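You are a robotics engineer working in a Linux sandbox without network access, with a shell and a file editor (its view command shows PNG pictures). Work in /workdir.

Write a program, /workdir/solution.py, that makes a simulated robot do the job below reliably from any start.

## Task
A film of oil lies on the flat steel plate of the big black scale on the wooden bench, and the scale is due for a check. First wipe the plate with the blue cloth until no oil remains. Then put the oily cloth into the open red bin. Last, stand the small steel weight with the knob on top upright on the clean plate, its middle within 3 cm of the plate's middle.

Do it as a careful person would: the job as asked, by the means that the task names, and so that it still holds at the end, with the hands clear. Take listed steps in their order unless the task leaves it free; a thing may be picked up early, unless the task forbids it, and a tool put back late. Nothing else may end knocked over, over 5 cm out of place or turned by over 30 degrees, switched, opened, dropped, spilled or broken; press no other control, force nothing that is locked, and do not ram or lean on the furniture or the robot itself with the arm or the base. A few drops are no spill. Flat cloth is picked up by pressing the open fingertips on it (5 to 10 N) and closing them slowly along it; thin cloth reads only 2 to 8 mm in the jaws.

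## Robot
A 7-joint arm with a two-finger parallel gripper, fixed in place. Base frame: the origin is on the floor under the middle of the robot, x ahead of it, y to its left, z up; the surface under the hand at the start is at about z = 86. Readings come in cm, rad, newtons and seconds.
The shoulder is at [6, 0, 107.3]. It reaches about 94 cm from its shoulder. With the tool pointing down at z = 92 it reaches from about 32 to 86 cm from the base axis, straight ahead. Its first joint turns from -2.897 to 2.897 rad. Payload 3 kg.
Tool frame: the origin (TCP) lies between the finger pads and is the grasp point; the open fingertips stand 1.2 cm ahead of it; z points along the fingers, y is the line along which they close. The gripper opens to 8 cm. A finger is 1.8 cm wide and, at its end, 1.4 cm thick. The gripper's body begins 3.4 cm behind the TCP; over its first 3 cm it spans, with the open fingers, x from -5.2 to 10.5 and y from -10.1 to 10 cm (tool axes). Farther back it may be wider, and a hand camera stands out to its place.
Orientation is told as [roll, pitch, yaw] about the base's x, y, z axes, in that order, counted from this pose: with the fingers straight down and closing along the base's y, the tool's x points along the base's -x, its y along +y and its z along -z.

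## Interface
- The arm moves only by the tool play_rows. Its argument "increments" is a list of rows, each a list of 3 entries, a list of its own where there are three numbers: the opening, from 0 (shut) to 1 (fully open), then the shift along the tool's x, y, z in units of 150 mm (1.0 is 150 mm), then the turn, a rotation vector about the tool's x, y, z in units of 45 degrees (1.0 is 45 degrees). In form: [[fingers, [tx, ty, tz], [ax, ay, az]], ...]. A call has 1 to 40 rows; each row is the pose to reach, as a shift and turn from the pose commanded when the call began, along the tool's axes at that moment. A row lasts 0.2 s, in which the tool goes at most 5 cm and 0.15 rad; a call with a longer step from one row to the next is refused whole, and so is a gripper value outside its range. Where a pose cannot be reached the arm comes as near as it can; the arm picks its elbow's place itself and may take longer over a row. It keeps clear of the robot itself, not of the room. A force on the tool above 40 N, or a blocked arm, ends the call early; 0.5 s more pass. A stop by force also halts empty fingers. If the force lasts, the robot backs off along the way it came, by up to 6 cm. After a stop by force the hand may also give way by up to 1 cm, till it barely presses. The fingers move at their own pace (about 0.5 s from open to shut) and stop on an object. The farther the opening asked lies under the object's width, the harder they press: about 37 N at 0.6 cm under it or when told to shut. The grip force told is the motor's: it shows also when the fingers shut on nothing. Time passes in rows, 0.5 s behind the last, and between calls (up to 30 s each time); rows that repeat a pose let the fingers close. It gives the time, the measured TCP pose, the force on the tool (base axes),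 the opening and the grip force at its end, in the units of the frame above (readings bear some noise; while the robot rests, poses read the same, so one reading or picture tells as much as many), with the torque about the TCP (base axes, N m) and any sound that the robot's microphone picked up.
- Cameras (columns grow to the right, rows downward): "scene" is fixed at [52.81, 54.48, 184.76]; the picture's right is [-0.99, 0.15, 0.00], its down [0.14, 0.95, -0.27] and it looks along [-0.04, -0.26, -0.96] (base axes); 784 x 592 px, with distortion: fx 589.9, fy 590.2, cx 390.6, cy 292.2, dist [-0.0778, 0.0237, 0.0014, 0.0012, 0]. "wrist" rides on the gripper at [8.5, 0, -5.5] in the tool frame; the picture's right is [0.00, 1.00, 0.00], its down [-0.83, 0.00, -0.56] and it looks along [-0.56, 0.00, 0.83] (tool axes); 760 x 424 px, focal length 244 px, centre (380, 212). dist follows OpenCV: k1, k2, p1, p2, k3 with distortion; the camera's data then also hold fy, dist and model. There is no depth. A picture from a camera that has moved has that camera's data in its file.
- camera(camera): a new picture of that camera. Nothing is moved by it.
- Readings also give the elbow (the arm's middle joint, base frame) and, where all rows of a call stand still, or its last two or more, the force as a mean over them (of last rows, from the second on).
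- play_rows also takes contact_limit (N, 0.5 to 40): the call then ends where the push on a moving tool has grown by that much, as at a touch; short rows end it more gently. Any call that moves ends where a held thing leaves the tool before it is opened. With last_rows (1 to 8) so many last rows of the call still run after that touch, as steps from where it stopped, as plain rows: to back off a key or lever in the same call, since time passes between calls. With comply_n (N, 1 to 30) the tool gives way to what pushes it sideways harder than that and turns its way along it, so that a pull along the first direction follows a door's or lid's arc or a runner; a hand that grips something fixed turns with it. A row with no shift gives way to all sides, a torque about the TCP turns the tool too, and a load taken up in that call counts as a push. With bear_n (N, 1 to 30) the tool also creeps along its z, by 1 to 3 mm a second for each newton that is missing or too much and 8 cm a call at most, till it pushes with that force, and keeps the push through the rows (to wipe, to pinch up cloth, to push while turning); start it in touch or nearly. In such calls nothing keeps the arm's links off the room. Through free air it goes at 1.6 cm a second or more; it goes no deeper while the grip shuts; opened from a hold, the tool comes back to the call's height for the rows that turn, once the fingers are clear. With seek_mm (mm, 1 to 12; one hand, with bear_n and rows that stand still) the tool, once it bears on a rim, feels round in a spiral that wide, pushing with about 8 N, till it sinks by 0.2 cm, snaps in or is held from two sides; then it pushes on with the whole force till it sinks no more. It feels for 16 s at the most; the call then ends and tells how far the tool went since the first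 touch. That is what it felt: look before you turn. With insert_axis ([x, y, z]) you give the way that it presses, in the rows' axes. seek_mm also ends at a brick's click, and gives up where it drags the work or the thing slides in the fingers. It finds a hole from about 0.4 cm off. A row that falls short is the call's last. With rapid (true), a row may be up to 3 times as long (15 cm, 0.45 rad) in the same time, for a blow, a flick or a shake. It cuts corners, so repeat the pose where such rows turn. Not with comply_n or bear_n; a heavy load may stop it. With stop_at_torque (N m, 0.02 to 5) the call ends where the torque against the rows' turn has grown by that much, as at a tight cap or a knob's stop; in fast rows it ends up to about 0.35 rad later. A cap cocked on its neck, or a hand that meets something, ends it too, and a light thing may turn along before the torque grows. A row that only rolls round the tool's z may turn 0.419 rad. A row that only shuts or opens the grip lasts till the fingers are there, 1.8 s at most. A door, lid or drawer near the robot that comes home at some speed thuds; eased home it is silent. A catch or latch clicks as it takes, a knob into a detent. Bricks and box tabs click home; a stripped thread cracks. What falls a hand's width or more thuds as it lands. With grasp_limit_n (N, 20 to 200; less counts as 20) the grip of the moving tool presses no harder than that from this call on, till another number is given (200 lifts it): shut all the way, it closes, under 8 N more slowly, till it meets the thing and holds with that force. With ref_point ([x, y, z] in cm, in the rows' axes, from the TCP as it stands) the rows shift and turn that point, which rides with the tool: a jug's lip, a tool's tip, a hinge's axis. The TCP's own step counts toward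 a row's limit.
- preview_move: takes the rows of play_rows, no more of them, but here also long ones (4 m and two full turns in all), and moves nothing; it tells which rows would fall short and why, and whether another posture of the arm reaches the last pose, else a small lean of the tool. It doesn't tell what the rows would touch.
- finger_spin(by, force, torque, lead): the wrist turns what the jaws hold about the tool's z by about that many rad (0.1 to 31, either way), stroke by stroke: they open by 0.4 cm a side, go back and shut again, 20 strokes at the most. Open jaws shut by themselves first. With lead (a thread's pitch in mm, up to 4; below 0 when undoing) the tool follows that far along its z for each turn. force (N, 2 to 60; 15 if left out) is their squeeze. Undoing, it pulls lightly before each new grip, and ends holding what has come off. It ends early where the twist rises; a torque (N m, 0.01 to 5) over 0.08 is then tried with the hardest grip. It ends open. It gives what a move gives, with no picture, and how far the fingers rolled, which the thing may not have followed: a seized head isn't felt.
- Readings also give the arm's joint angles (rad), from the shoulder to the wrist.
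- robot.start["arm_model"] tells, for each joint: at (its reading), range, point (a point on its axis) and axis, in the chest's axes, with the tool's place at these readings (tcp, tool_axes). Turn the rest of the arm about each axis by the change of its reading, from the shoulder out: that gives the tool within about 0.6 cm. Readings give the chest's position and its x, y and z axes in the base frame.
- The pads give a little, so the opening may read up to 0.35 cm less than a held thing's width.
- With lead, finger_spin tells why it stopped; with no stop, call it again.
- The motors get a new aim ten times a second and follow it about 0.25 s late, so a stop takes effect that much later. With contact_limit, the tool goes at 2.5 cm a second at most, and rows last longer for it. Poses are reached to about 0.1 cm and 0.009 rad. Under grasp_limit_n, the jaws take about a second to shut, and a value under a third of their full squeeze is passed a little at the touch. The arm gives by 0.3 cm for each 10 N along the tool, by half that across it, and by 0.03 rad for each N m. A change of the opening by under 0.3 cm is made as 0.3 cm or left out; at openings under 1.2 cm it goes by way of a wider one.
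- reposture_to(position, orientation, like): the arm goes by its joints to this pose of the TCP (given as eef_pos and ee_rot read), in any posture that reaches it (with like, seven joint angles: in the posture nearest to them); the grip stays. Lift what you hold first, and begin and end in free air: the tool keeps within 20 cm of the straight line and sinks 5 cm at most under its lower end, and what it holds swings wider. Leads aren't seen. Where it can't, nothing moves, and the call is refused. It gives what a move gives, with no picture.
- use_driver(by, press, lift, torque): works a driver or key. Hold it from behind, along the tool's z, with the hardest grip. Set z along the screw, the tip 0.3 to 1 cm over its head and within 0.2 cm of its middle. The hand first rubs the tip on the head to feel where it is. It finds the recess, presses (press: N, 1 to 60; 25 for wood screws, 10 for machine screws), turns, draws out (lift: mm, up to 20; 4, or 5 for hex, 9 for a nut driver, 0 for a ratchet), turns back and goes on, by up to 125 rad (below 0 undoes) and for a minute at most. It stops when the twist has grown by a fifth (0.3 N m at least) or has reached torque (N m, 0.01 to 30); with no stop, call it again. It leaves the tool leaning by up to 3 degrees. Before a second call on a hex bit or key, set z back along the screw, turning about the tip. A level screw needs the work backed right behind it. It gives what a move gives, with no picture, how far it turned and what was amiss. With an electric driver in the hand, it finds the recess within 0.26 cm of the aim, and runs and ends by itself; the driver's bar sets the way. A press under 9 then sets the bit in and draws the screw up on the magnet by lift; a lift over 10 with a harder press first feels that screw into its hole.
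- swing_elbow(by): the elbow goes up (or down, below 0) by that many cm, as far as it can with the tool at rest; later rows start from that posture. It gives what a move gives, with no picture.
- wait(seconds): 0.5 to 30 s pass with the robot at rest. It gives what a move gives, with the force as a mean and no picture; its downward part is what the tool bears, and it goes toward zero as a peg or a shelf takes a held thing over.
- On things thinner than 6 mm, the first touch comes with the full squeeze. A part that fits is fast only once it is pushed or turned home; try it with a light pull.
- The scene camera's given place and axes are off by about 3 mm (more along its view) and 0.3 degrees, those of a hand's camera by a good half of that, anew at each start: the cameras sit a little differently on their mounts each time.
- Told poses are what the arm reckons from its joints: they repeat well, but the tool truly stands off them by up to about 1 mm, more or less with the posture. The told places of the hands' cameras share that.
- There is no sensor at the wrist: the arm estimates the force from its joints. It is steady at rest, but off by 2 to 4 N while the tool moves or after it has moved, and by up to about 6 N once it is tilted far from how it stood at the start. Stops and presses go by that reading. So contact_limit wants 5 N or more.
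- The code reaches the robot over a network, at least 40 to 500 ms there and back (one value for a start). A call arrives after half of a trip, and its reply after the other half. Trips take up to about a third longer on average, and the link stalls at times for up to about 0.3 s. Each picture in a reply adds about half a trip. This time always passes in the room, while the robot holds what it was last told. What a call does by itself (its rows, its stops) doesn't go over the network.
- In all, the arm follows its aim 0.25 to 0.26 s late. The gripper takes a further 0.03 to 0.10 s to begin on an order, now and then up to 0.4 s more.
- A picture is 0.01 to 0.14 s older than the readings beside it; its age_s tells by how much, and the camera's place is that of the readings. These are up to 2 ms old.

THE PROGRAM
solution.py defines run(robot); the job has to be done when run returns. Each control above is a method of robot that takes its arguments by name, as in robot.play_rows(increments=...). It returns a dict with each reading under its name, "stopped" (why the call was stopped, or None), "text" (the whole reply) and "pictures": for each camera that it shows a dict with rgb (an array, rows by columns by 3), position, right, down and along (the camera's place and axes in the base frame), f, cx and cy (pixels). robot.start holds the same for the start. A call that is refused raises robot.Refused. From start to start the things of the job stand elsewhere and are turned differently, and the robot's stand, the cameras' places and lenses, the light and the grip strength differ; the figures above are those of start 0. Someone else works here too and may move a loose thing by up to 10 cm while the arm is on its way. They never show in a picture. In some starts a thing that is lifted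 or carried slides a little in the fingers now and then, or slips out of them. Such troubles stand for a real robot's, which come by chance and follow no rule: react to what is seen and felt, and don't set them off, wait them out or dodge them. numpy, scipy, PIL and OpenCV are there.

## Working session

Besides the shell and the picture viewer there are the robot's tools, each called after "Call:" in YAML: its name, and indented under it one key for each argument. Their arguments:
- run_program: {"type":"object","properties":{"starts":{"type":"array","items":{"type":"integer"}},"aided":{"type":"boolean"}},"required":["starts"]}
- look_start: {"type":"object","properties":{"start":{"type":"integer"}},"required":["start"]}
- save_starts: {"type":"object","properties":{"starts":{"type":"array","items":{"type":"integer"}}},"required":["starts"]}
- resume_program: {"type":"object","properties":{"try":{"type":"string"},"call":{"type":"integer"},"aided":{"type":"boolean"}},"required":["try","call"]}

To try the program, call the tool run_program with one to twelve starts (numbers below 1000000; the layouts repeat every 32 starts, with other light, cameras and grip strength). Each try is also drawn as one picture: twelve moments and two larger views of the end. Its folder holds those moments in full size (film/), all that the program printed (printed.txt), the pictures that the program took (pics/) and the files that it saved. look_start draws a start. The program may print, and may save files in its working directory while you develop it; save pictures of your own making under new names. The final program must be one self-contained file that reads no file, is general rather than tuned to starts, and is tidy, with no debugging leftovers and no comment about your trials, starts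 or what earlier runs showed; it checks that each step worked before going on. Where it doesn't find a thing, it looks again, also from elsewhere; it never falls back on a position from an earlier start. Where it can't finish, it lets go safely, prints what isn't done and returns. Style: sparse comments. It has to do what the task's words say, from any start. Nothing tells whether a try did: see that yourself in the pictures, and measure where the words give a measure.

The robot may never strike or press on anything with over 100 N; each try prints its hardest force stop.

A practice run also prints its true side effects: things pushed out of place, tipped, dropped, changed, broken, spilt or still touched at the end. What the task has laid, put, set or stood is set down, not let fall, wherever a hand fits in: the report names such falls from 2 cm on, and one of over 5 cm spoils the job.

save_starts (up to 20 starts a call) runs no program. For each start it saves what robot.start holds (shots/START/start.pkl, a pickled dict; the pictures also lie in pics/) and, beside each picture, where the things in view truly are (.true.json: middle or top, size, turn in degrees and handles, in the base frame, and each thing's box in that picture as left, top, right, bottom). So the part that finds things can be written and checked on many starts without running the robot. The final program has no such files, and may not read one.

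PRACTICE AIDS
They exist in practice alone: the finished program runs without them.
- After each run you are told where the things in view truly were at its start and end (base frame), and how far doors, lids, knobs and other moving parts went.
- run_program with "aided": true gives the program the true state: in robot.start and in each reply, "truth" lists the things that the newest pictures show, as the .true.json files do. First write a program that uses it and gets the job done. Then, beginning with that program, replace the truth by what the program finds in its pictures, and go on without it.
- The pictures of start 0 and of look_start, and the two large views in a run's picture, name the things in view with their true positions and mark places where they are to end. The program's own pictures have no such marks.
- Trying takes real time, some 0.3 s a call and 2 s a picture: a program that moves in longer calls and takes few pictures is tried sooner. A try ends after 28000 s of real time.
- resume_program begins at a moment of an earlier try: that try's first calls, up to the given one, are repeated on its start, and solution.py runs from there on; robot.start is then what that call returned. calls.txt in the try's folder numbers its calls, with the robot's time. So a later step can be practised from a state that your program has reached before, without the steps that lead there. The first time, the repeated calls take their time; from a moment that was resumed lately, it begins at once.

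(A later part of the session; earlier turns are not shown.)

View /workdir/out/b.png

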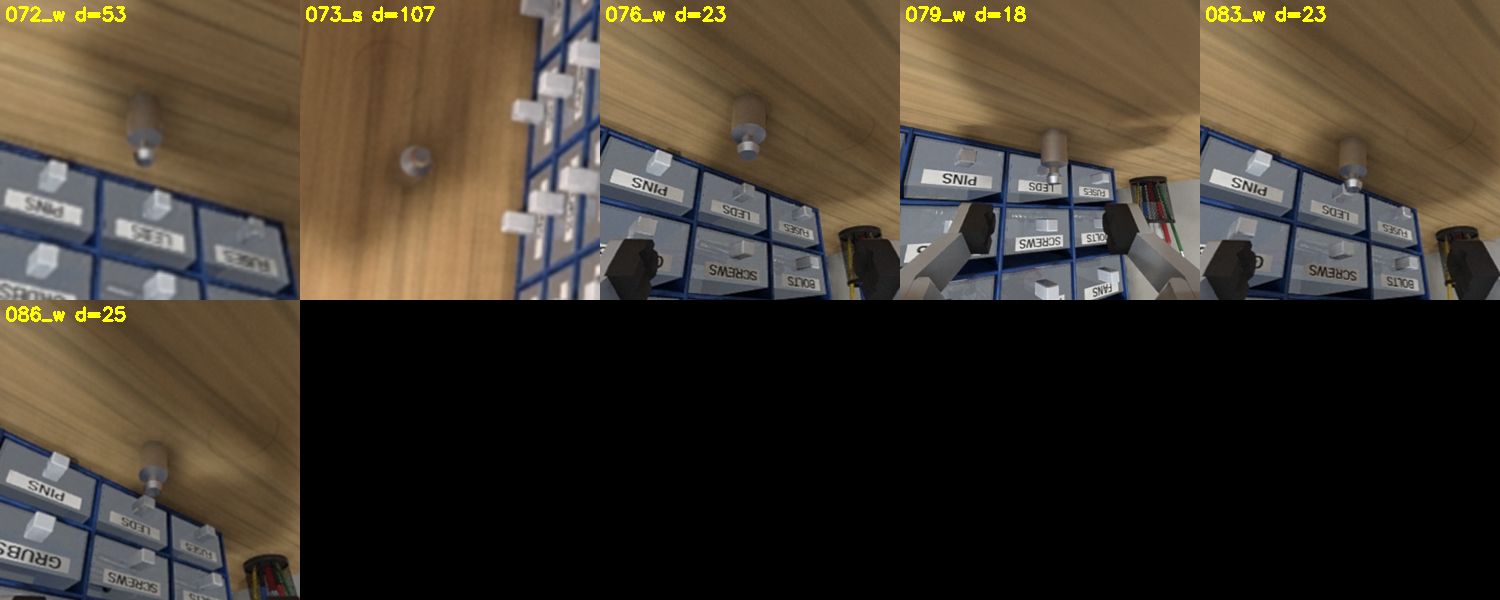

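Call:
run_program:
  starts: [435,436,437,438,439,440,441,442,443,444,445,446]

```text
start 435: the program ran to its end; ended at 202 s after 74 calls; force stops 0; side effects: none; picture: runs/042_start435/film.png
truly, at the start (base frame, cm): microfiber cloth middle [53.2, 50.8, 86.1], its own corners [[43.4, 61.1, 86.2], [42.9, 41.6, 86.1], [62.1, 40.9, 86.1], [63.1, 60.5, 86.1]], 100% lying open; reject bin middle [31.6, 56.6, 88.7], turned 85.0 degrees; check weight middle [72.6, 15.5, 88.7], turned 9.0 degrees; postal scale pan top top [46.6, 21.0, 91.2], turned -90.0 degrees; postal scale pan middle [46.6, 21.0, 90.9], slid to 0.0 (shut -0.1, open 0.9); postal scale tare button middle [31.3, 11.8, 89.1], slid to -0.0 (shut 0.0, open 0.2); postal scale middle [43.1, 20.5, 87.7], turned -90.0 degrees; postal scale power switch middle [31.1, 30.4, 89.2], turned to -9.0 degrees (shut -9.0, open 9.0); sensor housing middle [55.0, -10.0, 87.2], turned -107.0 degrees; insert press ram middle [80.0, 2.0, 113.6], slid to -0.0 (shut -0.2, open 7.2)
truly, at the end (base frame, cm): microfiber cloth middle [32.5, 56.3, 88.3], its own corners [[29.5, 56.3, 86.4], [29.5, 54.9, 86.4], [30.8, 58.4, 86.4], [34.1, 61.0, 86.8]], 22% lying open; reject bin middle [31.6, 56.6, 88.7], turned 85.0 degrees; check weight middle [46.5, 21.0, 93.9], turned 117.0 degrees; postal scale pan top top [46.6, 21.0, 91.2], turned -90.0 degrees; postal scale pan middle [46.6, 21.0, 90.9], slid to 0.01 (shut -0.1, open 0.9); postal scale middle [43.1, 20.5, 87.7], turned -90.0 degrees; postal scale power switch middle [31.1, 30.4, 89.2], turned to -9.0 degrees (shut -9.0, open 9.0); postal scale tare button middle [31.3, 11.8, 89.1], slid to -0.0 (shut 0.0, open 0.2); insert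 press power switch middle [80.6, 13.5, 90.8], turned to -9.0 degrees (shut -9.0, open 9.0); insert press ram middle [80.0, 2.0, 113.6], slid to -0.0 (shut -0.2, open 7.2); sensor housing middle [55.0, -10.0, 87.2], turned -107.0 degrees; insert press sliding jig middle [77.7, 2.0, 88.2], slid to 0.0 (shut 0.0, open 10.0); hardware cabinet springs drawer middle [90.2, 26.0, 108.8], slid to 0.0 (shut 0.0, open 12.5); hardware cabinet clips drawer middle [90.2, 26.0, 102.0], slid to 0.0 (shut 0.0, open 12.5); nut middle [86.0, 36.5, 94.1], turned -90.0 degrees; washer middle [89.5, 26.0, 93.9], turned -90.0 degrees
truly, parts that move: postal scale pan slides from -1 (shut) to 9 (open) mm: 0 at the start, 0 to 0.6 on the way, 0.1 at the end; postal scale tare button slides from 0 (shut) to 2 (open) mm: -0 at the start, -0 to -0 on the way, -0 at the end; postal scale power switch turns from -9 (shut) to 9 (open) degrees: -9 at the start, -9 to -9 on the way, -9 at the end; insert press ram slides from -2 (shut) to 72 (open) mm: -0 at the start, -0 to -0 on the way, -0 at the end; insert press power switch turns from -9 (shut) to 9 (open) degrees: -9 at the start, -9 to -9 on the way, -9 at the end; insert press sliding jig slides from 0 (shut) to 100 (open) mm: 0 at the start, 0 to 0 on the way, 0 at the end; hardware cabinet magnets drawer slides from 0 (shut) to 125 (open) mm: 0 at the start, 0 to 0 on the way, 0 at the end; hardware cabinet knobs drawer slides from 0 (shut) to 125 (open) mm: 0 at the start, 0 to 0 on the way, 0 at the end
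The plate is wiped, the cloth is in the bin and the weight stands on the plate.

start 436: the program ran to its end; ended at 181 s after 71 calls; force stops 0; side effects: none; picture: runs/042_start436/film.png
truly, at the start (base frame, cm): microfiber cloth middle [53.2, 50.8, 86.1], its own corners [[43.4, 61.1, 86.2], [42.9, 41.6, 86.1], [62.1, 40.9, 86.1], [63.1, 60.5, 86.1]], 100% lying open; reject bin middle [31.7, 43.7, 88.7], turned -104.0 degrees; check weight middle [70.6, 57.0, 88.7], turned 50.0 degrees; postal scale pan top top [46.6, 21.0, 91.2], turned -90.0 degrees; postal scale tare button middle [31.3, 11.8, 89.1], slid to -0.0 (shut 0.0, open 0.2); postal scale pan middle [46.6, 21.0, 90.9], slid to 0.0 (shut -0.1, open 0.9); sensor housing middle [55.0, -10.0, 87.2], turned -107.0 degrees; postal scale middle [43.1, 20.5, 87.7], turned -90.0 degrees; sensor housing middle [55.0, -17.0, 87.2], turned -101.0 degrees; insert press ram middle [80.0, 2.0, 113.6], slid to -0.0 (shut -0.2, open 7.2); insert press lever middle [80.9, -3.8, 124.7], turned to -0.0 degrees (shut 0.0, open 75.0)
truly, at the end (base frame, cm): microfiber cloth middle [31.7, 43.2, 88.0], its own corners [[31.3, 43.0, 86.4], [30.6, 38.1, 87.3], [32.1, 44.5, 86.4], [34.3, 47.2, 86.4]], 22% lying open; reject bin middle [31.7, 43.7, 88.7], turned -104.0 degrees; check weight middle [46.5, 21.2, 93.9], turned 127.0 degrees; postal scale pan top top [46.6, 21.0, 91.2], turned -90.0 degrees; postal scale pan middle [46.6, 21.0, 90.9], slid to 0.01 (shut -0.1, open 0.9); postal scale middle [43.1, 20.5, 87.7], turned -90.0 degrees; postal scale power switch middle [31.1, 30.4, 89.2], turned to -9.0 degrees (shut -9.0, open 9.0); postal scale tare button middle [31.3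, 11.8, 89.1], slid to -0.0 (shut 0.0, open 0.2); insert press power switch middle [80.6, 13.5, 90.8], turned to -9.0 degrees (shut -9.0, open 9.0); insert press ram middle [80.0, 2.0, 113.6], slid to -0.0 (shut -0.2, open 7.2); sensor housing middle [55.0, -10.0, 87.2], turned -107.0 degrees; insert press sliding jig middle [77.7, 2.0, 88.2], slid to 0.0 (shut 0.0, open 10.0); hardware cabinet springs drawer middle [90.2, 26.0, 108.8], slid to 0.0 (shut 0.0, open 12.5); hardware cabinet clips drawer middle [90.2, 26.0, 102.0], slid to 0.0 (shut 0.0, open 12.5); nut middle [86.0, 36.5, 94.1], turned -90.0 degrees; washer middle [89.5, 26.0, 93.9], turned -90.0 degrees
truly, parts that move: postal scale tare button slides from 0 (shut) to 2 (open) mm: -0 at the start, -0 to -0 on the way, -0 at the end; postal scale pan slides from -1 (shut) to 9 (open) mm: 0 at the start, 0 to 0.6 on the way, 0.1 at the end; insert press ram slides from -2 (shut) to 72 (open) mm: -0 at the start, -0 to -0 on the way, -0 at the end; insert press lever turns from 0 (shut) to 75 (open) degrees: -0 at the start, -0 to -0 on the way, -0 at the end; postal scale power switch turns from -9 (shut) to 9 (open) degrees: -9 at the start, -9 to -9 on the way, -9 at the end; insert press power switch turns from -9 (shut) to 9 (open) degrees: -9 at the start, -9 to -9 on the way, -9 at the end; color fan deck purple leaf turns from -80 (shut) to 80 (open) degrees: 42 at the start, 42 to 42 on the way, 42 at the end; color fan deck pink leaf turns from -80 (shut) to 80 (open) degrees: 30 at the start, 30 to 30 on the way, 30 at the end
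The plate is wiped, the cloth is in the bin and the weight stands on the plate.

start 437: the program ran to its end; ended at 178 s after 71 calls; force stops 0; side effects: none; picture: runs/042_start437/film.png
truly, at the start (base frame, cm): microfiber cloth middle [53.2, 55.8, 86.1], its own corners [[43.4, 66.1, 86.2], [42.9, 46.6, 86.1], [62.1, 45.9, 86.1], [63.1, 65.5, 86.1]], 100% lying open; reject bin middle [34.6, 57.1, 88.7], turned -99.0 degrees; check weight middle [72.6, 34.7, 88.7], turned 168.0 degrees; postal scale pan top top [46.6, 26.0, 91.2], turned -90.0 degrees; magnifier lamp head middle [14.0, 65.4, 120.7], turned to 0.1 degrees (shut -45.0, open 45.0); postal scale power switch middle [31.1, 35.4, 89.2], turned to -9.0 degrees (shut -9.0, open 9.0); postal scale pan middle [46.6, 26.0, 90.9], slid to 0.0 (shut -0.1, open 0.9); postal scale middle [43.1, 25.5, 87.7], turned -90.0 degrees; postal scale tare button middle [31.3, 16.8, 89.1], slid to -0.0 (shut 0.0, open 0.2)
truly, at the end (base frame, cm): microfiber cloth middle [35.4, 57.3, 88.3], its own corners [[32.7, 55.0, 86.4], [38.4, 54.3, 86.4], [34.6, 58.8, 87.3], [37.1, 62.1, 86.5]], 24% lying open; reject bin middle [34.6, 57.1, 88.7], turned -99.0 degrees; check weight middle [46.3, 25.9, 93.9], turned -177.0 degrees; postal scale pan top top [46.6, 26.0, 91.2], turned -90.0 degrees; postal scale pan middle [46.6, 26.0, 90.9], slid to 0.01 (shut -0.1, open 0.9); postal scale middle [43.1, 25.5, 87.7], turned -90.0 degrees; postal scale power switch middle [31.1, 35.4, 89.2], turned to -9.0 degrees (shut -9.0, open 9.0); insert press power switch middle [80.6, 18.5, 90.8], turned to -9.0 degrees (shut -9.0, open 9.0); insert press ram middle [80.0, 7.0, 113.6], slid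 to -0.0 (shut -0.2, open 7.2); sensor housing middle [55.0, -5.0, 87.2], turned -107.0 degrees; insert press sliding jig middle [77.7, 7.0, 88.2], slid to 0.0 (shut 0.0, open 10.0); hardware cabinet springs drawer middle [90.2, 31.0, 108.8], slid to 0.0 (shut 0.0, open 12.5); hardware cabinet clips drawer middle [90.2, 31.0, 102.0], slid to 0.0 (shut 0.0, open 12.5); nut middle [86.0, 41.5, 94.1], turned -90.0 degrees; washer middle [89.5, 31.0, 93.9], turned -90.0 degrees; hardware cabinet washers drawer middle [90.2, 31.0, 95.2], slid to 0.0 (shut 0.0, open 12.5)
truly, parts that move: magnifier lamp head turns from -45 (shut) to 45 (open) degrees: 0.1 at the start, 0.1 to 0.1 on the way, 0.1 at the end; postal scale power switch turns from -9 (shut) to 9 (open) degrees: -9 at the start, -9 to -9 on the way, -9 at the end; postal scale pan slides from -1 (shut) to 9 (open) mm: 0 at the start, 0 to 0.6 on the way, 0.1 at the end; postal scale tare button slides from 0 (shut) to 2 (open) mm: -0 at the start, -0 to -0 on the way, -0 at the end; insert press ram slides from -2 (shut) to 72 (open) mm: -0 at the start, -0 to -0 on the way, -0 at the end; insert press power switch turns from -9 (shut) to 9 (open) degrees: -9 at the start, -9 to -9 on the way, -9 at the end; insert press sliding jig slides from 0 (shut) to 100 (open) mm: 0 at the start, 0 to 0 on the way, 0 at the end; color fan deck purple leaf turns from -80 (shut) to 80 (open) degrees: 42 at the start, 42 to 42 on the way, 42 at the end
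The plate is wiped, the cloth is in the bin and the weight stands on the plate.

start 438: the program ran to its end; ended at 219 s after 80 calls; force stops 0; side effects: none; picture: runs/042_start438/film.png
truly, at the start (base frame, cm): microfiber cloth middle [53.2, 50.8, 86.1], its own corners [[43.4, 61.1, 86.2], [42.9, 41.6, 86.1], [62.1, 40.9, 86.1], [63.1, 60.5, 86.1]], 100% lying open; reject bin middle [32.2, 44.2, 88.7], turned 42.0 degrees; check weight middle [75.6, 25.8, 88.7], turned -104.0 degrees; postal scale pan top top [46.6, 21.0, 91.2], turned -90.0 degrees; sensor housing middle [55.0, -10.0, 87.2], turned -107.0 degrees; postal scale tare button middle [31.3, 11.8, 89.1], slid to -0.0 (shut 0.0, open 0.2); sensor housing middle [55.0, -17.0, 87.2], turned -101.0 degrees; postal scale pan middle [46.6, 21.0, 90.9], slid to 0.0 (shut -0.1, open 0.9); postal scale middle [43.1, 20.5, 87.7], turned -90.0 degrees; idler wheel middle [55.0, -27.0, 86.8], turned -90.0 degrees; insert press ram middle [80.0, 2.0, 113.6], slid to -0.0 (shut -0.2, open 7.2); insert press lever middle [80.9, -3.8, 124.7], turned to -0.0 degrees (shut 0.0, open 75.0); idler wheel middle [55.0, -33.5, 86.8], turned -90.0 degrees; postal scale power switch middle [31.1, 30.4, 89.2], turned to -9.0 degrees (shut -9.0, open 9.0)
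truly, at the end (base frame, cm): microfiber cloth middle [31.7, 44.6, 87.9], its own corners [[32.5, 44.4, 86.4], [25.0, 45.3, 86.4], [32.9, 44.7, 86.7], [33.2, 50.4, 86.8]], 23% lying open; reject bin middle [32.2, 44.2, 88.7], turned 42.0 degrees; check weight middle [46.5, 21.2, 93.9], turned -101.0 degrees; postal scale pan top top [46.6, 21.0, 91.2], turned -90.0 degrees; postal scale pan middle [46.6, 21.0, 90.9], slid to 0.01 (shut -0.1, open 0.9); postal scale middle [43.1, 20.5, 87.7], turned -90.0 degrees; postal scale power switch middle [31.1, 30.4, 89.2], turned to -9.0 degrees (shut -9.0, open 9.0); insert press power switch middle [80.6, 13.5, 90.8], turned to -9.0 degrees (shut -9.0, open 9.0); insert press ram middle [80.0, 2.0, 113.6], slid to -0.0 (shut -0.2, open 7.2); sensor housing middle [55.0, -10.0, 87.2], turned -107.0 degrees; insert press sliding jig middle [77.7, 2.0, 88.2], slid to 0.0 (shut 0.0, open 10.0); hardware cabinet springs drawer middle [90.2, 26.0, 108.8], slid to 0.0 (shut 0.0, open 12.5); hardware cabinet clips drawer middle [90.2, 26.0, 102.0], slid to 0.0 (shut 0.0, open 12.5); nut middle [86.0, 36.5, 94.1], turned -90.0 degrees; washer middle [89.5, 26.0, 93.9], turned -90.0 degrees; hardware cabinet washers drawer middle [90.2, 26.0, 95.2], slid to 0.0 (shut 0.0, open 12.5)
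truly, parts that move: postal scale tare button slides from 0 (shut) to 2 (open) mm: -0 at the start, -0 to -0 on the way, -0 at the end; postal scale pan slides from -1 (shut) to 9 (open) mm: 0 at the start, 0 to 0.4 on the way, 0.1 at the end; insert press ram slides from -2 (shut) to 72 (open) mm: -0 at the start, -0 to -0 on the way, -0 at the end; insert press lever turns from 0 (shut) to 75 (open) degrees: -0 at the start, -0 to -0 on the way, -0 at the end; postal scale power switch turns from -9 (shut) to 9 (open) degrees: -9 at the start, -9 to -9 on the way, -9 at the end; insert press power switch turns from -9 (shut) to 9 (open) degrees: -9 at the start, -9 to -9 on the way, -9 at the end; insert press sliding jig slides from 0 (shut) to 100 (open) mm: 0 at the start, 0 to 0 on the way, 0 at the end; color fan deck purple leaf turns from -80 (shut) to 80 (open) degrees: 42 at the start, 42 to 42 on the way, 42 at the end
Trying again: the weight is not where it was seen
The plate is wiped, the cloth is in the bin and the weight stands on the plate.

start 439: the program ran to its end; ended at 244 s after 97 calls; force stops 0; side effects: none; picture: runs/042_start439/film.png
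truly, at the start (base frame, cm): microfiber cloth middle [58.2, 55.8, 86.1], its own corners [[48.4, 66.1, 86.2], [47.9, 46.6, 86.1], [67.1, 45.9, 86.1], [68.1, 65.5, 86.1]], 100% lying open; reject bin middle [36.9, 58.2, 88.7], turned -176.0 degrees; check weight middle [74.1, 50.8, 88.7], turned -41.0 degrees; postal scale pan top top [51.6, 26.0, 91.2], turned -90.0 degrees; postal scale pan middle [51.6, 26.0, 90.9], slid to 0.0 (shut -0.1, open 0.9); postal scale tare button middle [36.3, 16.8, 89.1], slid to -0.0 (shut 0.0, open 0.2); postal scale power switch middle [36.1, 35.4, 89.2], turned to -9.0 degrees (shut -9.0, open 9.0); postal scale middle [48.1, 25.5, 87.7], turned -90.0 degrees
truly, at the end (base frame, cm): microfiber cloth middle [36.4, 57.9, 88.4], its own corners [[35.0, 60.1, 86.4], [34.0, 55.4, 87.1], [36.1, 56.6, 86.9], [42.9, 57.4, 86.5]], 26% lying open; reject bin middle [36.9, 58.2, 88.7], turned -176.0 degrees; check weight middle [51.1, 25.9, 93.9], turned 31.0 degrees; postal scale pan top top [51.6, 26.0, 91.2], turned -90.0 degrees; postal scale pan middle [51.6, 26.0, 90.9], slid to 0.01 (shut -0.1, open 0.9); postal scale middle [48.1, 25.5, 87.7], turned -90.0 degrees; postal scale power switch middle [36.1, 35.4, 89.2], turned to -9.0 degrees (shut -9.0, open 9.0); postal scale tare button middle [36.3, 16.8, 89.1], slid to -0.0 (shut 0.0, open 0.2); insert press power switch middle [85.6, 18.5, 90.8], turned to -9.0 degrees (shut -9.0, open 9.0); insert press ram middle [85.0, 7.0, 113.6], slid to -0.0 (shut -0.2, open 7.2); sensor housing middle [60.0, -5.0, 87.2], turned -107.0 degrees; washer middle [91.0, 31.0, 93.9], turned -90.0 degrees; disc magnet middle [92.0, 39.0, 107.6], turned -90.0 degrees; insert press sliding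 jig middle [82.7, 7.0, 88.2], slid to 0.0 (shut 0.0, open 10.0); disc magnet middle [92.0, 41.5, 107.6], turned -90.0 degrees; star knob middle [91.5, 41.5, 101.8], turned -6.0 degrees
truly, parts that move: postal scale pan slides from -1 (shut) to 9 (open) mm: 0 at the start, 0 to 0.7 on the way, 0.1 at the end; postal scale tare button slides from 0 (shut) to 2 (open) mm: -0 at the start, -0 to -0 on the way, -0 at the end; postal scale power switch turns from -9 (shut) to 9 (open) degrees: -9 at the start, -9 to -9 on the way, -9 at the end; insert press ram slides from -2 (shut) to 72 (open) mm: -0 at the start, -0 to -0 on the way, -0 at the end; insert press power switch turns from -9 (shut) to 9 (open) degrees: -9 at the start, -9 to -9 on the way, -9 at the end; color fan deck purple leaf turns from -80 (shut) to 80 (open) degrees: 42 at the start, 42 to 42 on the way, 42 at the end; color fan deck pink leaf turns from -80 (shut) to 80 (open) degrees: 30 at the start, 30 to 30 on the way, 30 at the end; color fan deck red leaf turns from -80 (shut) to 80 (open) degrees: 18 at the start, 18 to 18 on the way, 18 at the end
Trying again: the weight slipped out
The plate is wiped, the cloth is in the bin and the weight stands on the plate.

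start 440: the program ran to its end; ended at 269 s after 100 calls; force stops 0; side effects: none; picture: runs/042_start440/film.png
truly, at the start (base frame, cm): microfiber cloth middle [58.2, 50.8, 86.1], its own corners [[48.4, 61.1, 86.2], [47.9, 41.6, 86.1], [67.1, 40.9, 86.1], [68.1, 60.5, 86.1]], 100% lying open; reject bin middle [38.7, 53.9, 88.7], turned 99.0 degrees; check weight middle [75.9, 23.1, 88.7], turned 157.0 degrees; postal scale pan top top [51.6, 21.0, 91.2], turned -90.0 degrees; postal scale power switch middle [36.1, 30.4, 89.2], turned to -9.0 degrees (shut -9.0, open 9.0); magnifier lamp head middle [19.0, 60.4, 120.7], turned to 0.1 degrees (shut -45.0, open 45.0); postal scale pan middle [51.6, 21.0, 90.9], slid to 0.0 (shut -0.1, open 0.9); postal scale middle [48.1, 20.5, 87.7], turned -90.0 degrees; postal scale tare button middle [36.3, 11.8, 89.1], slid to -0.0 (shut 0.0, open 0.2); color fan deck purple leaf middle [50.2, 67.3, 89.1], turned to 42.0 degrees (shut -80.0, open 80.0); color fan deck pink leaf middle [49.3, 68.2, 88.8], turned to 30.0 degrees (shut -80.0, open 80.0); color fan deck red leaf middle [48.6, 69.2, 88.4], turned to 18.0 degrees (shut -80.0, open 80.0); color fan deck orange leaf middle [48.2, 70.4, 88.1], turned to 6.0 degrees (shut -80.0, open 80.0); safety goggles middle [4.0, 58.0, 89.7], turned 0.0 degrees
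truly, at the end (base frame, cm): microfiber cloth middle [39.0, 53.4, 88.1], its own corners [[39.2, 57.7, 86.5], [39.8, 47.9, 86.4], [36.4, 53.0, 86.5], [34.1, 57.1, 87.0]], 24% lying open; reject bin middle [38.7, 53.9, 88.7], turned 99.0 degrees; check weight middle [51.5, 21.2, 93.9], turned -40.0 degrees; postal scale pan top top [51.6, 21.0, 91.2], turned -90.0 degrees; postal scale pan middle [51.6, 21.0, 90.9], slid to 0.01 (shut -0.1, open 0.9); postal scale middle [48.1, 20.5, 87.7], turned -90.0 degrees; postal scale power switch middle [36.1, 30.4, 89.2], turned to -9.0 degrees (shut -9.0, open 9.0); postal scale tare button middle [36.3, 11.8, 89.1], slid to -0.0 (shut 0.0, open 0.2); insert press power switch middle [85.6, 13.5, 90.8], turned to -9.0 degrees (shut -9.0, open 9.0); insert press ram middle [85.0, 2.0, 113.6], slid to -0.0 (shut -0.2, open 7.2); sensor housing middle [60.0, -10.0, 87.2], turned -107.0 degrees; insert press sliding jig middle [82.7, 2.0, 88.2], slid to 0.0 (shut 0.0, open 10.0); star knob middle [91.5, 36.5, 101.8], turned -6.0 degrees; hardware cabinet springs drawer middle [95.2, 26.0, 108.8], slid to 0.0 (shut 0.0, open 12.5); hardware cabinet clips drawer middle [95.2, 26.0, 102.0], slid to 0.0 (shut 0.0, open 12.5); nut middle [91.0, 36.5, 94.1], turned -90.0 degrees
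truly, parts that move: postal scale power switch turns from -9 (shut) to 9 (open) degrees: -9 at the start, -9 to -9 on the way, -9 at the end; magnifier lamp head turns from -45 (shut) to 45 (open) degrees: 0.1 at the start, 0.1 to 0.1 on the way, 0.1 at the end; postal scale pan slides from -1 (shut) to 9 (open) mm: 0 at the start, 0 to 0.6 on the way, 0.1 at the end; postal scale tare button slides from 0 (shut) to 2 (open) mm: -0 at the start, -0 to -0 on the way, -0 at the end; color fan deck purple leaf turns from -80 (shut) to 80 (open) degrees: 42 at the start, 42 to 42 on the way, 42 at the end; color fan deck pink leaf turns from -80 (shut) to 80 (open) degrees: 30 at the start, 30 to 30 on the way, 30 at the end; color fan deck red leaf turns from -80 (shut) to 80 (open) degrees: 18 at the start, 18 to 18 on the way, 18 at the end; color fan deck orange leaf turns from -80 (shut) to 80 (open) degrees: 6 at the start, 6 to 6 on the way, 6 at the end
Trying again: the weight slipped out
The plate is wiped, the cloth is in the bin and the weight stands on the plate.

start 441: the program ran to its end; ended at 189 s after 71 calls; force stops 0; side effects: none; picture: runs/042_start441/film.png
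truly, at the start (base frame, cm): microfiber cloth middle [45.8, -48.2, 86.1], its own corners [[56.1, -38.4, 86.2], [36.6, -37.9, 86.1], [35.9, -57.1, 86.1], [55.5, -58.1, 86.1]], 100% lying open; reject bin middle [39.4, -26.8, 88.7], turned 111.0 degrees; check weight middle [36.2, -66.8, 88.7], turned 47.0 degrees; postal scale pan top top [16.0, -41.6, 91.2], turned 180.0 degrees; postal scale power switch middle [25.4, -26.1, 89.2], turned to -9.0 degrees (shut -9.0, open 9.0); magnifier lamp head middle [55.4, -9.0, 120.7], turned to 0.1 degrees (shut -45.0, open 45.0); postal scale pan middle [16.0, -41.6, 90.9], slid to 0.0 (shut -0.1, open 0.9); postal scale middle [15.5, -38.1, 87.7], turned 180.0 degrees; postal scale tare button middle [6.8, -26.3, 89.1], slid to -0.0 (shut 0.0, open 0.2); color fan deck purple leaf middle [62.3, -40.2, 89.1], turned to 42.0 degrees (shut -80.0, open 80.0); color fan deck pink leaf middle [63.2, -39.3, 88.8], turned to 30.0 degrees (shut -80.0, open 80.0); safety goggles middle [53.0, 6.0, 89.7], turned -90.0 degrees
truly, at the end (base frame, cm): microfiber cloth middle [39.7, -26.8, 87.7], its own corners [[44.3, -28.0, 86.4], [41.4, -20.2, 86.4], [37.5, -23.5, 86.4], [39.5, -33.7, 86.4]], 25% lying open; reject bin middle [39.4, -26.8, 88.7], turned 111.0 degrees; check weight middle [15.8, -41.7, 93.9], turned 17.0 degrees; postal scale pan top top [16.0, -41.6, 91.2], turned 180.0 degrees; postal scale pan middle [16.0, -41.6, 90.9], slid to 0.01 (shut -0.1, open 0.9); postal scale middle [15.5, -38.1, 87.7], turned 180.0 degrees; postal scale power switch middle [25.4, -26.1, 89.2], turned to -9.0 degrees (shut -9.0, open 9.0); insert press power switch middle [8.5, -75.6, 90.8], turned to -9.0 degrees (shut -9.0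, open 9.0); insert press ram middle [-3.0, -75.0, 113.6], slid to -0.0 (shut -0.2, open 7.2); sensor housing middle [-15.0, -50.0, 87.2], turned 163.0 degrees; insert press sliding jig middle [-3.0, -72.7, 88.2], slid to 0.0 (shut 0.0, open 10.0); star knob middle [31.5, -81.5, 101.8], turned -96.0 degrees; hardware cabinet springs drawer middle [21.0, -85.2, 108.8], slid to 0.0 (shut 0.0, open 12.5); hardware cabinet clips drawer middle [21.0, -85.2, 102.0], slid to 0.0 (shut 0.0, open 12.5); nut middle [31.5, -81.0, 94.1], turned 180.0 degrees; hardware cabinet washers drawer middle [21.0, -85.2, 95.2], slid to 0.0 (shut 0.0, open 12.5)
truly, parts that move: postal scale power switch turns from -9 (shut) to 9 (open) degrees: -9 at the start, -9 to -9 on the way, -9 at the end; magnifier lamp head turns from -45 (shut) to 45 (open) degrees: 0.1 at the start, 0.1 to 0.1 on the way, 0.1 at the end; postal scale pan slides from -1 (shut) to 9 (open) mm: 0 at the start, 0 to 0.7 on the way, 0.1 at the end; postal scale tare button slides from 0 (shut) to 2 (open) mm: -0 at the start, -0 to -0 on the way, -0 at the end; color fan deck purple leaf turns from -80 (shut) to 80 (open) degrees: 42 at the start, 42 to 42 on the way, 42 at the end; color fan deck pink leaf turns from -80 (shut) to 80 (open) degrees: 30 at the start, 30 to 30 on the way, 30 at the end; insert press ram slides from -2 (shut) to 72 (open) mm: -0 at the start, -0 to -0 on the way, -0 at the end; insert press power switch turns from -9 (shut) to 9 (open) degrees: -9 at the start, -9 to -9 on the way, -9 at the end
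The plate is wiped, the cloth is in the bin and the weight stands on the plate.

start 442: the program ran to its end; ended at 189 s after 72 calls; force stops 0; side effects: none; picture: runs/042_start442/film.png
truly, at the start (base frame, cm): microfiber cloth middle [66.5, -1.7, 86.1], its own corners [[66.8, 12.5, 86.2], [52.7, -0.9, 86.1], [65.8, -15.0, 86.1], [80.3, -1.8, 86.1]], 100% lying open; reject bin middle [49.9, 11.3, 88.7], turned -131.0 degrees; check weight middle [54.9, -8.0, 88.7], turned 106.0 degrees; postal scale pan top top [40.7, -18.1, 91.2], turned -135.0 degrees; insert press ram middle [50.9, -55.1, 113.6], slid to -0.0 (shut -0.2, open 7.2); insert press lever middle [47.5, -59.9, 124.7], turned to -0.0 degrees (shut 0.0, open 75.0); postal scale pan middle [40.7, -18.1, 90.9], slid to 0.0 (shut -0.1, open 0.9); postal scale middle [37.9, -15.9, 87.7], turned -135.0 degrees; postal scale tare button middle [23.4, -13.8, 89.1], slid to -0.0 (shut 0.0, open 0.2); sensor housing middle [24.8, -46.0, 87.2], turned -152.0 degrees; insert press power switch middle [59.4, -47.4, 90.8], turned to -9.0 degrees (shut -9.0, open 9.0); insert press sliding jig middle [49.3, -53.5, 88.2], slid to 0.0 (shut 0.0, open 10.0); sensor housing middle [19.8, -50.9, 87.2], turned -146.0 degrees; hardware cabinet springs drawer middle [75.1, -45.4, 108.8], slid to 0.0 (shut 0.0, open 12.5); postal scale power switch middle [36.4, -0.5, 89.2], turned to -9.0 degrees (shut -9.0, open 9.0); hardware cabinet clips drawer middle [75.1, -45.4, 102.0], slid to 0.0 (shut 0.0, open 12.5)
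truly, at the end (base frame, cm): microfiber cloth middle [50.6, 11.4, 88.1], its own corners [[44.7, 11.1, 86.4], [50.6, 6.5, 86.4], [53.5, 11.6, 86.4], [53.6, 14.7, 86.5]], 22% lying open; reject bin middle [49.9, 11.3, 88.7], turned -131.0 degrees; check weight middle [40.7, -18.1, 93.9], turned 85.0 degrees; postal scale pan top top [40.7, -18.1, 91.2], turned -135.0 degrees; postal scale pan middle [40.7, -18.1, 90.9], slid to 0.01 (shut -0.1, open 0.9); postal scale middle [37.9, -15.9, 87.7], turned -135.0 degrees; postal scale power switch middle [36.4, -0.5, 89.2], turned to -9.0 degrees (shut -9.0, open 9.0); insert press power switch middle [59.4, -47.4, 90.8], turned to -9.0 degrees (shut -9.0, open 9.0); insert press ram middle [50.9, -55.1, 113.6], slid to -0.0 (shut -0.2, open 7.2); sensor housing middle [24.8, -46.0, 87.2], turned -152.0 degrees; insert press sliding jig middle [49.3, -53.5, 88.2], slid to 0.0 (shut 0.0, open 10.0); star knob middle [79.9, -35.3, 101.8], turned -51.0 degrees; hardware cabinet clips drawer middle [75.1, -45.4, 102.0], slid to 0.0 (shut 0.0, open 12.5); nut middle [79.6, -35.0, 94.1], turned -135.0 degrees; washer middle [74.6, -44.9, 93.9], turned -135.0 degrees; hardware cabinet washers drawer middle [75.1, -45.4, 95.2], slid to 0.0 (shut 0.0, open 12.5)
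truly, parts that move: insert press ram slides from -2 (shut) to 72 (open) mm: -0 at the start, -0 to -0 on the way, -0 at the end; insert press lever turns from 0 (shut) to 75 (open) degrees: -0 at the start, -0 to -0 on the way, -0 at the end; postal scale pan slides from -1 (shut) to 9 (open) mm: 0 at the start, 0 to 0.6 on the way, 0.1 at the end; postal scale tare button slides from 0 (shut) to 2 (open) mm: -0 at the start, -0 to -0 on the way, -0 at the end; insert press power switch turns from -9 (shut) to 9 (open) degrees: -9 at the start, -9 to -9 on the way, -9 at the end; insert press sliding jig slides from 0 (shut) to 100 (open) mm: 0 at the start, 0 to 0 on the way, 0 at the end; hardware cabinet springs drawer slides from 0 (shut) to 125 (open) mm: 0 at the start, 0 to 0 on the way, 0 at the end; postal scale power switch turns from -9 (shut) to 9 (open) degrees: -9 at the start, -9 to -9 on the way, -9 at the end
The plate is wiped, the cloth is in the bin and the weight stands on the plate.

start 443: the program ran to its end; ended at 200 s after 81 calls; force stops 0; side effects: none; picture: runs/042_start443/film.png
truly, at the start (base frame, cm): microfiber cloth middle [53.2, 50.8, 86.1], its own corners [[43.4, 61.1, 86.2], [42.9, 41.6, 86.1], [62.1, 40.9, 86.1], [63.1, 60.5, 86.1]], 100% lying open; reject bin middle [29.7, 57.1, 88.7], turned -86.0 degrees; check weight middle [67.4, 53.9, 88.7], turned 111.0 degrees; postal scale pan top top [46.6, 21.0, 91.2], turned -90.0 degrees; postal scale power switch middle [31.1, 30.4, 89.2], turned to -9.0 degrees (shut -9.0, open 9.0); magnifier lamp head middle [14.0, 60.4, 120.7], turned to 0.1 degrees (shut -45.0, open 45.0); postal scale pan middle [46.6, 21.0, 90.9], slid to 0.0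 (shut -0.1, open 0.9); postal scale middle [43.1, 20.5, 87.7], turned -90.0 degrees; postal scale tare button middle [31.3, 11.8, 89.1], slid to -0.0 (shut 0.0, open 0.2); color fan deck purple leaf middle [45.2, 67.3, 89.1], turned to 42.0 degrees (shut -80.0, open 80.0); color fan deck pink leaf middle [44.3, 68.2, 88.8], turned to 30.0 degrees (shut -80.0, open 80.0); color fan deck red leaf middle [43.6, 69.2, 88.4], turned to 18.0 degrees (shut -80.0, open 80.0); color fan deck orange leaf middle [43.1, 70.4, 88.1], turned to 6.0 degrees (shut -80.0, open 80.0)
truly, at the end (base frame, cm): microfiber cloth middle [29.1, 57.1, 88.5], its own corners [[29.3, 55.6, 86.4], [24.9, 54.1, 86.4], [28.5, 58.9, 86.7], [31.4, 63.3, 86.4]], 20% lying open; reject bin middle [29.7, 57.1, 88.7], turned -86.0 degrees; check weight middle [46.4, 21.2, 93.9], turned 123.0 degrees; postal scale pan top top [46.6, 21.0, 91.2], turned -90.0 degrees; postal scale pan middle [46.6, 21.0, 90.9], slid to 0.01 (shut -0.1, open 0.9); postal scale middle [43.1, 20.5, 87.7], turned -90.0 degrees; postal scale power switch middle [31.1, 30.4, 89.2], turned to -9.0 degrees (shut -9.0, open 9.0); insert press power switch middle [80.6, 13.5, 90.8], turned to -9.0 degrees (shut -9.0, open 9.0); insert press ram middle [80.0, 2.0, 113.6], slid to -0.0 (shut -0.2, open 7.2); sensor housing middle [55.0, -10.0, 87.2], turned -107.0 degrees; insert press sliding jig middle [77.7, 2.0, 88.2], slid to 0.0 (shut 0.0, open 10.0); hardware cabinet springs drawer middle [90.2, 26.0, 108.8], slid to 0.0 (shut 0.0, open 12.5); nut middle [86.0, 36.5, 94.1], turned -90.0 degrees; hardware cabinet clips drawer middle [90.2, 26.0, 102.0], slid to 0.0 (shut 0.0, open 12.5); hardware cabinet washers drawer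 middle [90.2, 26.0, 95.2], slid to 0.0 (shut 0.0, open 12.5); hardware cabinet magnets drawer middle [90.2, 36.5, 108.8], slid to 0.0 (shut 0.0, open 12.5)
truly, parts that move: postal scale power switch turns from -9 (shut) to 9 (open) degrees: -9 at the start, -9 to -9 on the way, -9 at the end; magnifier lamp head turns from -45 (shut) to 45 (open) degrees: 0.1 at the start, 0.1 to 0.1 on the way, 0.1 at the end; postal scale pan slides from -1 (shut) to 9 (open) mm: 0 at the start, 0 to 0.5 on the way, 0.1 at the end; postal scale tare button slides from 0 (shut) to 2 (open) mm: -0 at the start, -0 to -0 on the way, -0 at the end; color fan deck purple leaf turns from -80 (shut) to 80 (open) degrees: 42 at the start, 42 to 42 on the way, 42 at the end; color fan deck pink leaf turns from -80 (shut) to 80 (open) degrees: 30 at the start, 30 to 30 on the way, 30 at the end; color fan deck red leaf turns from -80 (shut) to 80 (open) degrees: 18 at the start, 18 to 18 on the way, 18 at the end; color fan deck orange leaf turns from -80 (shut) to 80 (open) degrees: 6 at the start, 6 to 6 on the way, 6 at the end
Trying again: the weight is not where it was seen
The plate is wiped, the cloth is in the bin and the weight stands on the plate.

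start 444: the program ran to its end; ended at 178 s after 71 calls; force stops 0; side effects: none; picture: runs/042_start444/film.png
truly, at the start (base frame, cm): microfiber cloth middle [53.2, 45.8, 86.1], its own corners [[43.4, 56.1, 86.2], [42.9, 36.6, 86.1], [62.1, 35.9, 86.1], [63.1, 55.5, 86.1]], 100% lying open; reject bin middle [34.5, 48.2, 88.7], turned 89.0 degrees; check weight middle [67.5, 45.3, 88.7], turned -48.0 degrees; postal scale pan top top [46.6, 16.0, 91.2], turned -90.0 degrees; postal scale pan middle [46.6, 16.0, 90.9], slid to 0.0 (shut -0.1, open 0.9); postal scale tare button middle [31.3, 6.8, 89.1], slid to -0.0 (shut 0.0, open 0.2); postal scale middle [43.1, 15.5, 87.7], turned -90.0 degrees; postal scale power switch middle [31.1, 25.4, 89.2], turned to -9.0 degrees (shut -9.0, open 9.0); insert press ram middle [80.0, -3.0, 113.6], slid to -0.0 (shut -0.2, open 7.2); insert press lever middle [80.9, -8.8, 124.7], turned to -0.0 degrees (shut 0.0, open 75.0); sensor housing middle [55.0, -15.0, 87.2], turned -107.0 degrees
truly, at the end (base frame, cm): microfiber cloth middle [33.8, 48.8, 88.3], its own corners [[35.9, 52.2, 86.7], [29.9, 42.5, 86.4], [33.5, 47.6, 86.4], [31.2, 52.7, 86.4]], 24% lying open; reject bin middle [34.5, 48.2, 88.7], turned 89.0 degrees; check weight middle [46.6, 15.6, 93.9], turned -68.0 degrees; postal scale pan top top [46.6, 16.0, 91.2], turned -90.0 degrees; postal scale pan middle [46.6, 16.0, 90.9], slid to 0.01 (shut -0.1, open 0.9); postal scale middle [43.1, 15.5, 87.7], turned -90.0 degrees; postal scale power switch middle [31.1, 25.4, 89.2], turned to -9.0 degrees (shut -9.0, open 9.0); postal scale tare button middle [31.3, 6.8, 89.1], slid to -0.0 (shut 0.0, open 0.2); insert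 press power switch middle [80.6, 8.5, 90.8], turned to -9.0 degrees (shut -9.0, open 9.0); insert press ram middle [80.0, -3.0, 113.6], slid to -0.0 (shut -0.2, open 7.2); sensor housing middle [55.0, -15.0, 87.2], turned -107.0 degrees; insert press sliding jig middle [77.7, -3.0, 88.2], slid to 0.0 (shut 0.0, open 10.0); washer middle [86.0, 21.0, 93.9], turned -90.0 degrees; disc magnet middle [87.0, 29.0, 107.6], turned -90.0 degrees; disc magnet middle [87.0, 31.5, 107.6], turned -90.0 degrees; star knob middle [86.5, 31.5, 101.8], turned -6.0 degrees
truly, parts that move: postal scale pan slides from -1 (shut) to 9 (open) mm: 0 at the start, 0 to 0.6 on the way, 0.1 at the end; postal scale tare button slides from 0 (shut) to 2 (open) mm: -0 at the start, -0 to -0 on the way, -0 at the end; postal scale power switch turns from -9 (shut) to 9 (open) degrees: -9 at the start, -9 to -9 on the way, -9 at the end; insert press ram slides from -2 (shut) to 72 (open) mm: -0 at the start, -0 to -0 on the way, -0 at the end; insert press lever turns from 0 (shut) to 75 (open) degrees: -0 at the start, -0 to -0 on the way, -0 at the end; insert press power switch turns from -9 (shut) to 9 (open) degrees: -9 at the start, -9 to -9 on the way, -9 at the end; color fan deck purple leaf turns from -80 (shut) to 80 (open) degrees: 42 at the start, 42 to 42 on the way, 42 at the end; color fan deck pink leaf turns from -80 (shut) to 80 (open) degrees: 30 at the start, 30 to 30 on the way, 30 at the end
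The plate is wiped, the cloth is in the bin and the weight stands on the plate.

start 445: the program ran to its end; ended at 178 s after 74 calls; force stops 0; side effects: none; picture: runs/042_start445/film.png
truly, at the start (base frame, cm): microfiber cloth middle [53.2, 55.8, 86.1], its own corners [[43.4, 66.1, 86.2], [42.9, 46.6, 86.1], [62.1, 45.9, 86.1], [63.1, 65.5, 86.1]], 100% lying open; reject bin middle [34.0, 57.9, 88.7], turned -107.0 degrees; check weight middle [74.8, 33.4, 88.7], turned -163.0 degrees; postal scale pan top top [46.6, 26.0, 91.2], turned -90.0 degrees; postal scale pan middle [46.6, 26.0, 90.9], slid to 0.0 (shut -0.1, open 0.9); insert press ram middle [80.0, 7.0, 113.6], slid to -0.0 (shut -0.2, open 7.2); postal scale middle [43.1, 25.5, 87.7], turned -90.0 degrees; insert press lever middle [80.9, 1.2, 124.7], turned to -0.0 degrees (shut 0.0, open 75.0); postal scale tare button middle [31.3, 16.8, 89.1], slid to -0.0 (shut 0.0, open 0.2); postal scale power switch middle [31.1, 35.4, 89.2], turned to -9.0 degrees (shut -9.0, open 9.0); sensor housing middle [55.0, -5.0, 87.2], turned -107.0 degrees
truly, at the end (base frame, cm): microfiber cloth middle [34.7, 57.5, 88.4], its own corners [[28.1, 57.7, 86.4], [37.9, 54.6, 86.4], [35.9, 58.8, 86.4], [34.6, 62.3, 86.6]], 23% lying open; reject bin middle [34.0, 57.9, 88.7], turned -107.0 degrees; check weight middle [46.7, 26.0, 93.9], turned -89.0 degrees; postal scale pan top top [46.6, 26.0, 91.2], turned -90.0 degrees; postal scale pan middle [46.6, 26.0, 90.9], slid to 0.01 (shut -0.1, open 0.9); postal scale middle [43.1, 25.6, 87.7], turned -90.0 degrees; postal scale power switch middle [31.1, 35.4, 89.2], turned to -9.0 degrees (shut -9.0, open 9.0); postal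 scale tare button middle [31.3, 16.8, 89.1], slid to -0.0 (shut 0.0, open 0.2); insert press power switch middle [80.6, 18.5, 90.8], turned to -9.0 degrees (shut -9.0, open 9.0); insert press ram middle [80.0, 7.0, 113.6], slid to -0.0 (shut -0.2, open 7.2); sensor housing middle [55.0, -5.0, 87.2], turned -107.0 degrees; insert press sliding jig middle [77.7, 7.0, 88.2], slid to 0.0 (shut 0.0, open 10.0); hardware cabinet springs drawer middle [90.2, 31.0, 108.8], slid to 0.0 (shut 0.0, open 12.5); hardware cabinet clips drawer middle [90.2, 31.0, 102.0], slid to 0.0 (shut 0.0, open 12.5); nut middle [86.0, 41.5, 94.1], turned -90.0 degrees; washer middle [89.5, 31.0, 93.9], turned -90.0 degrees
truly, parts that move: postal scale pan slides from -1 (shut) to 9 (open) mm: 0 at the start, 0 to 0.6 on the way, 0.1 at the end; insert press ram slides from -2 (shut) to 72 (open) mm: -0 at the start, -0 to -0 on the way, -0 at the end; insert press lever turns from 0 (shut) to 75 (open) degrees: -0 at the start, -0 to -0 on the way, -0 at the end; postal scale tare button slides from 0 (shut) to 2 (open) mm: -0 at the start, -0 to -0 on the way, -0 at the end; postal scale power switch turns from -9 (shut) to 9 (open) degrees: -9 at the start, -9 to -9 on the way, -9 at the end; insert press power switch turns from -9 (shut) to 9 (open) degrees: -9 at the start, -9 to -9 on the way, -9 at the end; insert press sliding jig slides from 0 (shut) to 100 (open) mm: 0 at the start, 0 to 0 on the way, 0 at the end; hardware cabinet magnets drawer slides from 0 (shut) to 125 (open) mm: 0 at the start, 0 to 0 on the way, 0 at the end
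The plate is wiped, the cloth is in the bin and the weight stands on the plate.

start 446: the program ran to its end; ended at 192 s after 71 calls; force stops 0; side effects: none; picture: runs/042_start446/film.png
truly, at the start (base frame, cm): microfiber cloth middle [53.2, 50.8, 86.1], its own corners [[43.4, 61.1, 86.2], [42.9, 41.6, 86.1], [62.1, 40.9, 86.1], [63.1, 60.5, 86.1]], 100% lying open; reject bin middle [32.7, 53.2, 88.7], turned 108.0 degrees; check weight middle [79.3, 23.1, 88.7], turned 100.0 degrees; postal scale pan top top [46.6, 21.0, 91.2], turned -90.0 degrees; magnifier lamp head middle [14.0, 60.4, 120.7], turned to 0.1 degrees (shut -45.0, open 45.0); postal scale power switch middle [31.1, 30.4, 89.2], turned to -9.0 degrees (shut -9.0, open 9.0); postal scale pan middle [46.6, 21.0, 90.9], slid to 0.0 (shut -0.1, open 0.9); postal scale middle [43.1, 20.5, 87.7], turned -90.0 degrees; safety goggles middle [-1.0, 58.0, 89.7], turned 0.0 degrees; postal scale tare button middle [31.3, 11.8, 89.1], slid to -0.0 (shut 0.0, open 0.2); magnifier lamp arm middle [14.0, 83.9, 118.7], turned to 0.0 degrees (shut -50.0, open 50.0); color fan deck purple leaf middle [45.2, 67.3, 89.1], turned to 42.0 degrees (shut -80.0, open 80.0); color fan deck pink leaf middle [44.3, 68.2, 88.8], turned to 30.0 degrees (shut -80.0, open 80.0)
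truly, at the end (base frame, cm): microfiber cloth middle [32.7, 53.3, 87.9], its own corners [[32.9, 51.3, 86.4], [30.2, 51.9, 86.5], [29.9, 55.0, 86.4], [35.1, 57.8, 86.4]], 21% lying open; reject bin middle [32.7, 53.2, 88.7], turned 108.0 degrees; check weight middle [46.0, 21.2, 93.9], turned -139.0 degrees; postal scale pan top top [46.6, 21.0, 91.2], turned -90.0 degrees; postal scale pan middle [46.6, 21.0, 90.9], slid to 0.01 (shut -0.1, open 0.9); postal scale middle [43.1, 20.5, 87.7], turned -90.0 degrees; postal scale power switch middle [31.1, 30.4, 89.2], turned to -9.0 degrees (shut -9.0, open 9.0); postal scale tare button middle [31.3, 11.8, 89.1], slid to -0.0 (shut 0.0, open 0.2); insert press power switch middle [80.6, 13.5, 90.8], turned to -9.0 degrees (shut -9.0, open 9.0); insert press ram middle [80.0, 2.0, 113.6], slid to -0.0 (shut -0.2, open 7.2); sensor housing middle [55.0, -10.0, 87.2], turned -107.0 degrees; insert press sliding jig middle [77.7, 2.0, 88.2], slid to 0.0 (shut 0.0, open 10.0); disc magnet middle [87.0, 34.0, 107.6], turned -90.0 degrees; disc magnet middle [87.0, 36.5, 107.6], turned -90.0 degrees; star knob middle [86.5, 36.5, 101.8], turned -6.0 degrees; hardware cabinet springs drawer middle [90.2, 26.0, 108.8], slid to 0.0 (shut 0.0, open 12.5)
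truly, parts that move: magnifier lamp head turns from -45 (shut) to 45 (open) degrees: 0.1 at the start, 0.1 to 0.1 on the way, 0.1 at the end; postal scale power switch turns from -9 (shut) to 9 (open) degrees: -9 at the start, -9 to -9 on the way, -9 at the end; postal scale pan slides from -1 (shut) to 9 (open) mm: 0 at the start, 0 to 0.5 on the way, 0.1 at the end; postal scale tare button slides from 0 (shut) to 2 (open) mm: -0 at the start, -0 to -0 on the way, -0 at the end; magnifier lamp arm turns from -50 (shut) to 50 (open) degrees: 0 at the start, 0 to 0 on the way, 0 at the end; color fan deck purple leaf turns from -80 (shut) to 80 (open) degrees: 42 at the start, 42 to 42 on the way, 42 at the end; color fan deck pink leaf turns from -80 (shut) to 80 (open) degrees: 30 at the start, 30 to 30 on the way, 30 at the end; insert press ram slides from -2 (shut) to 72 (open) mm: -0 at the start, -0 to -0 on the way, -0 at the end
The plate is wiped, the cloth is in the bin and the weight stands on the plate.
```

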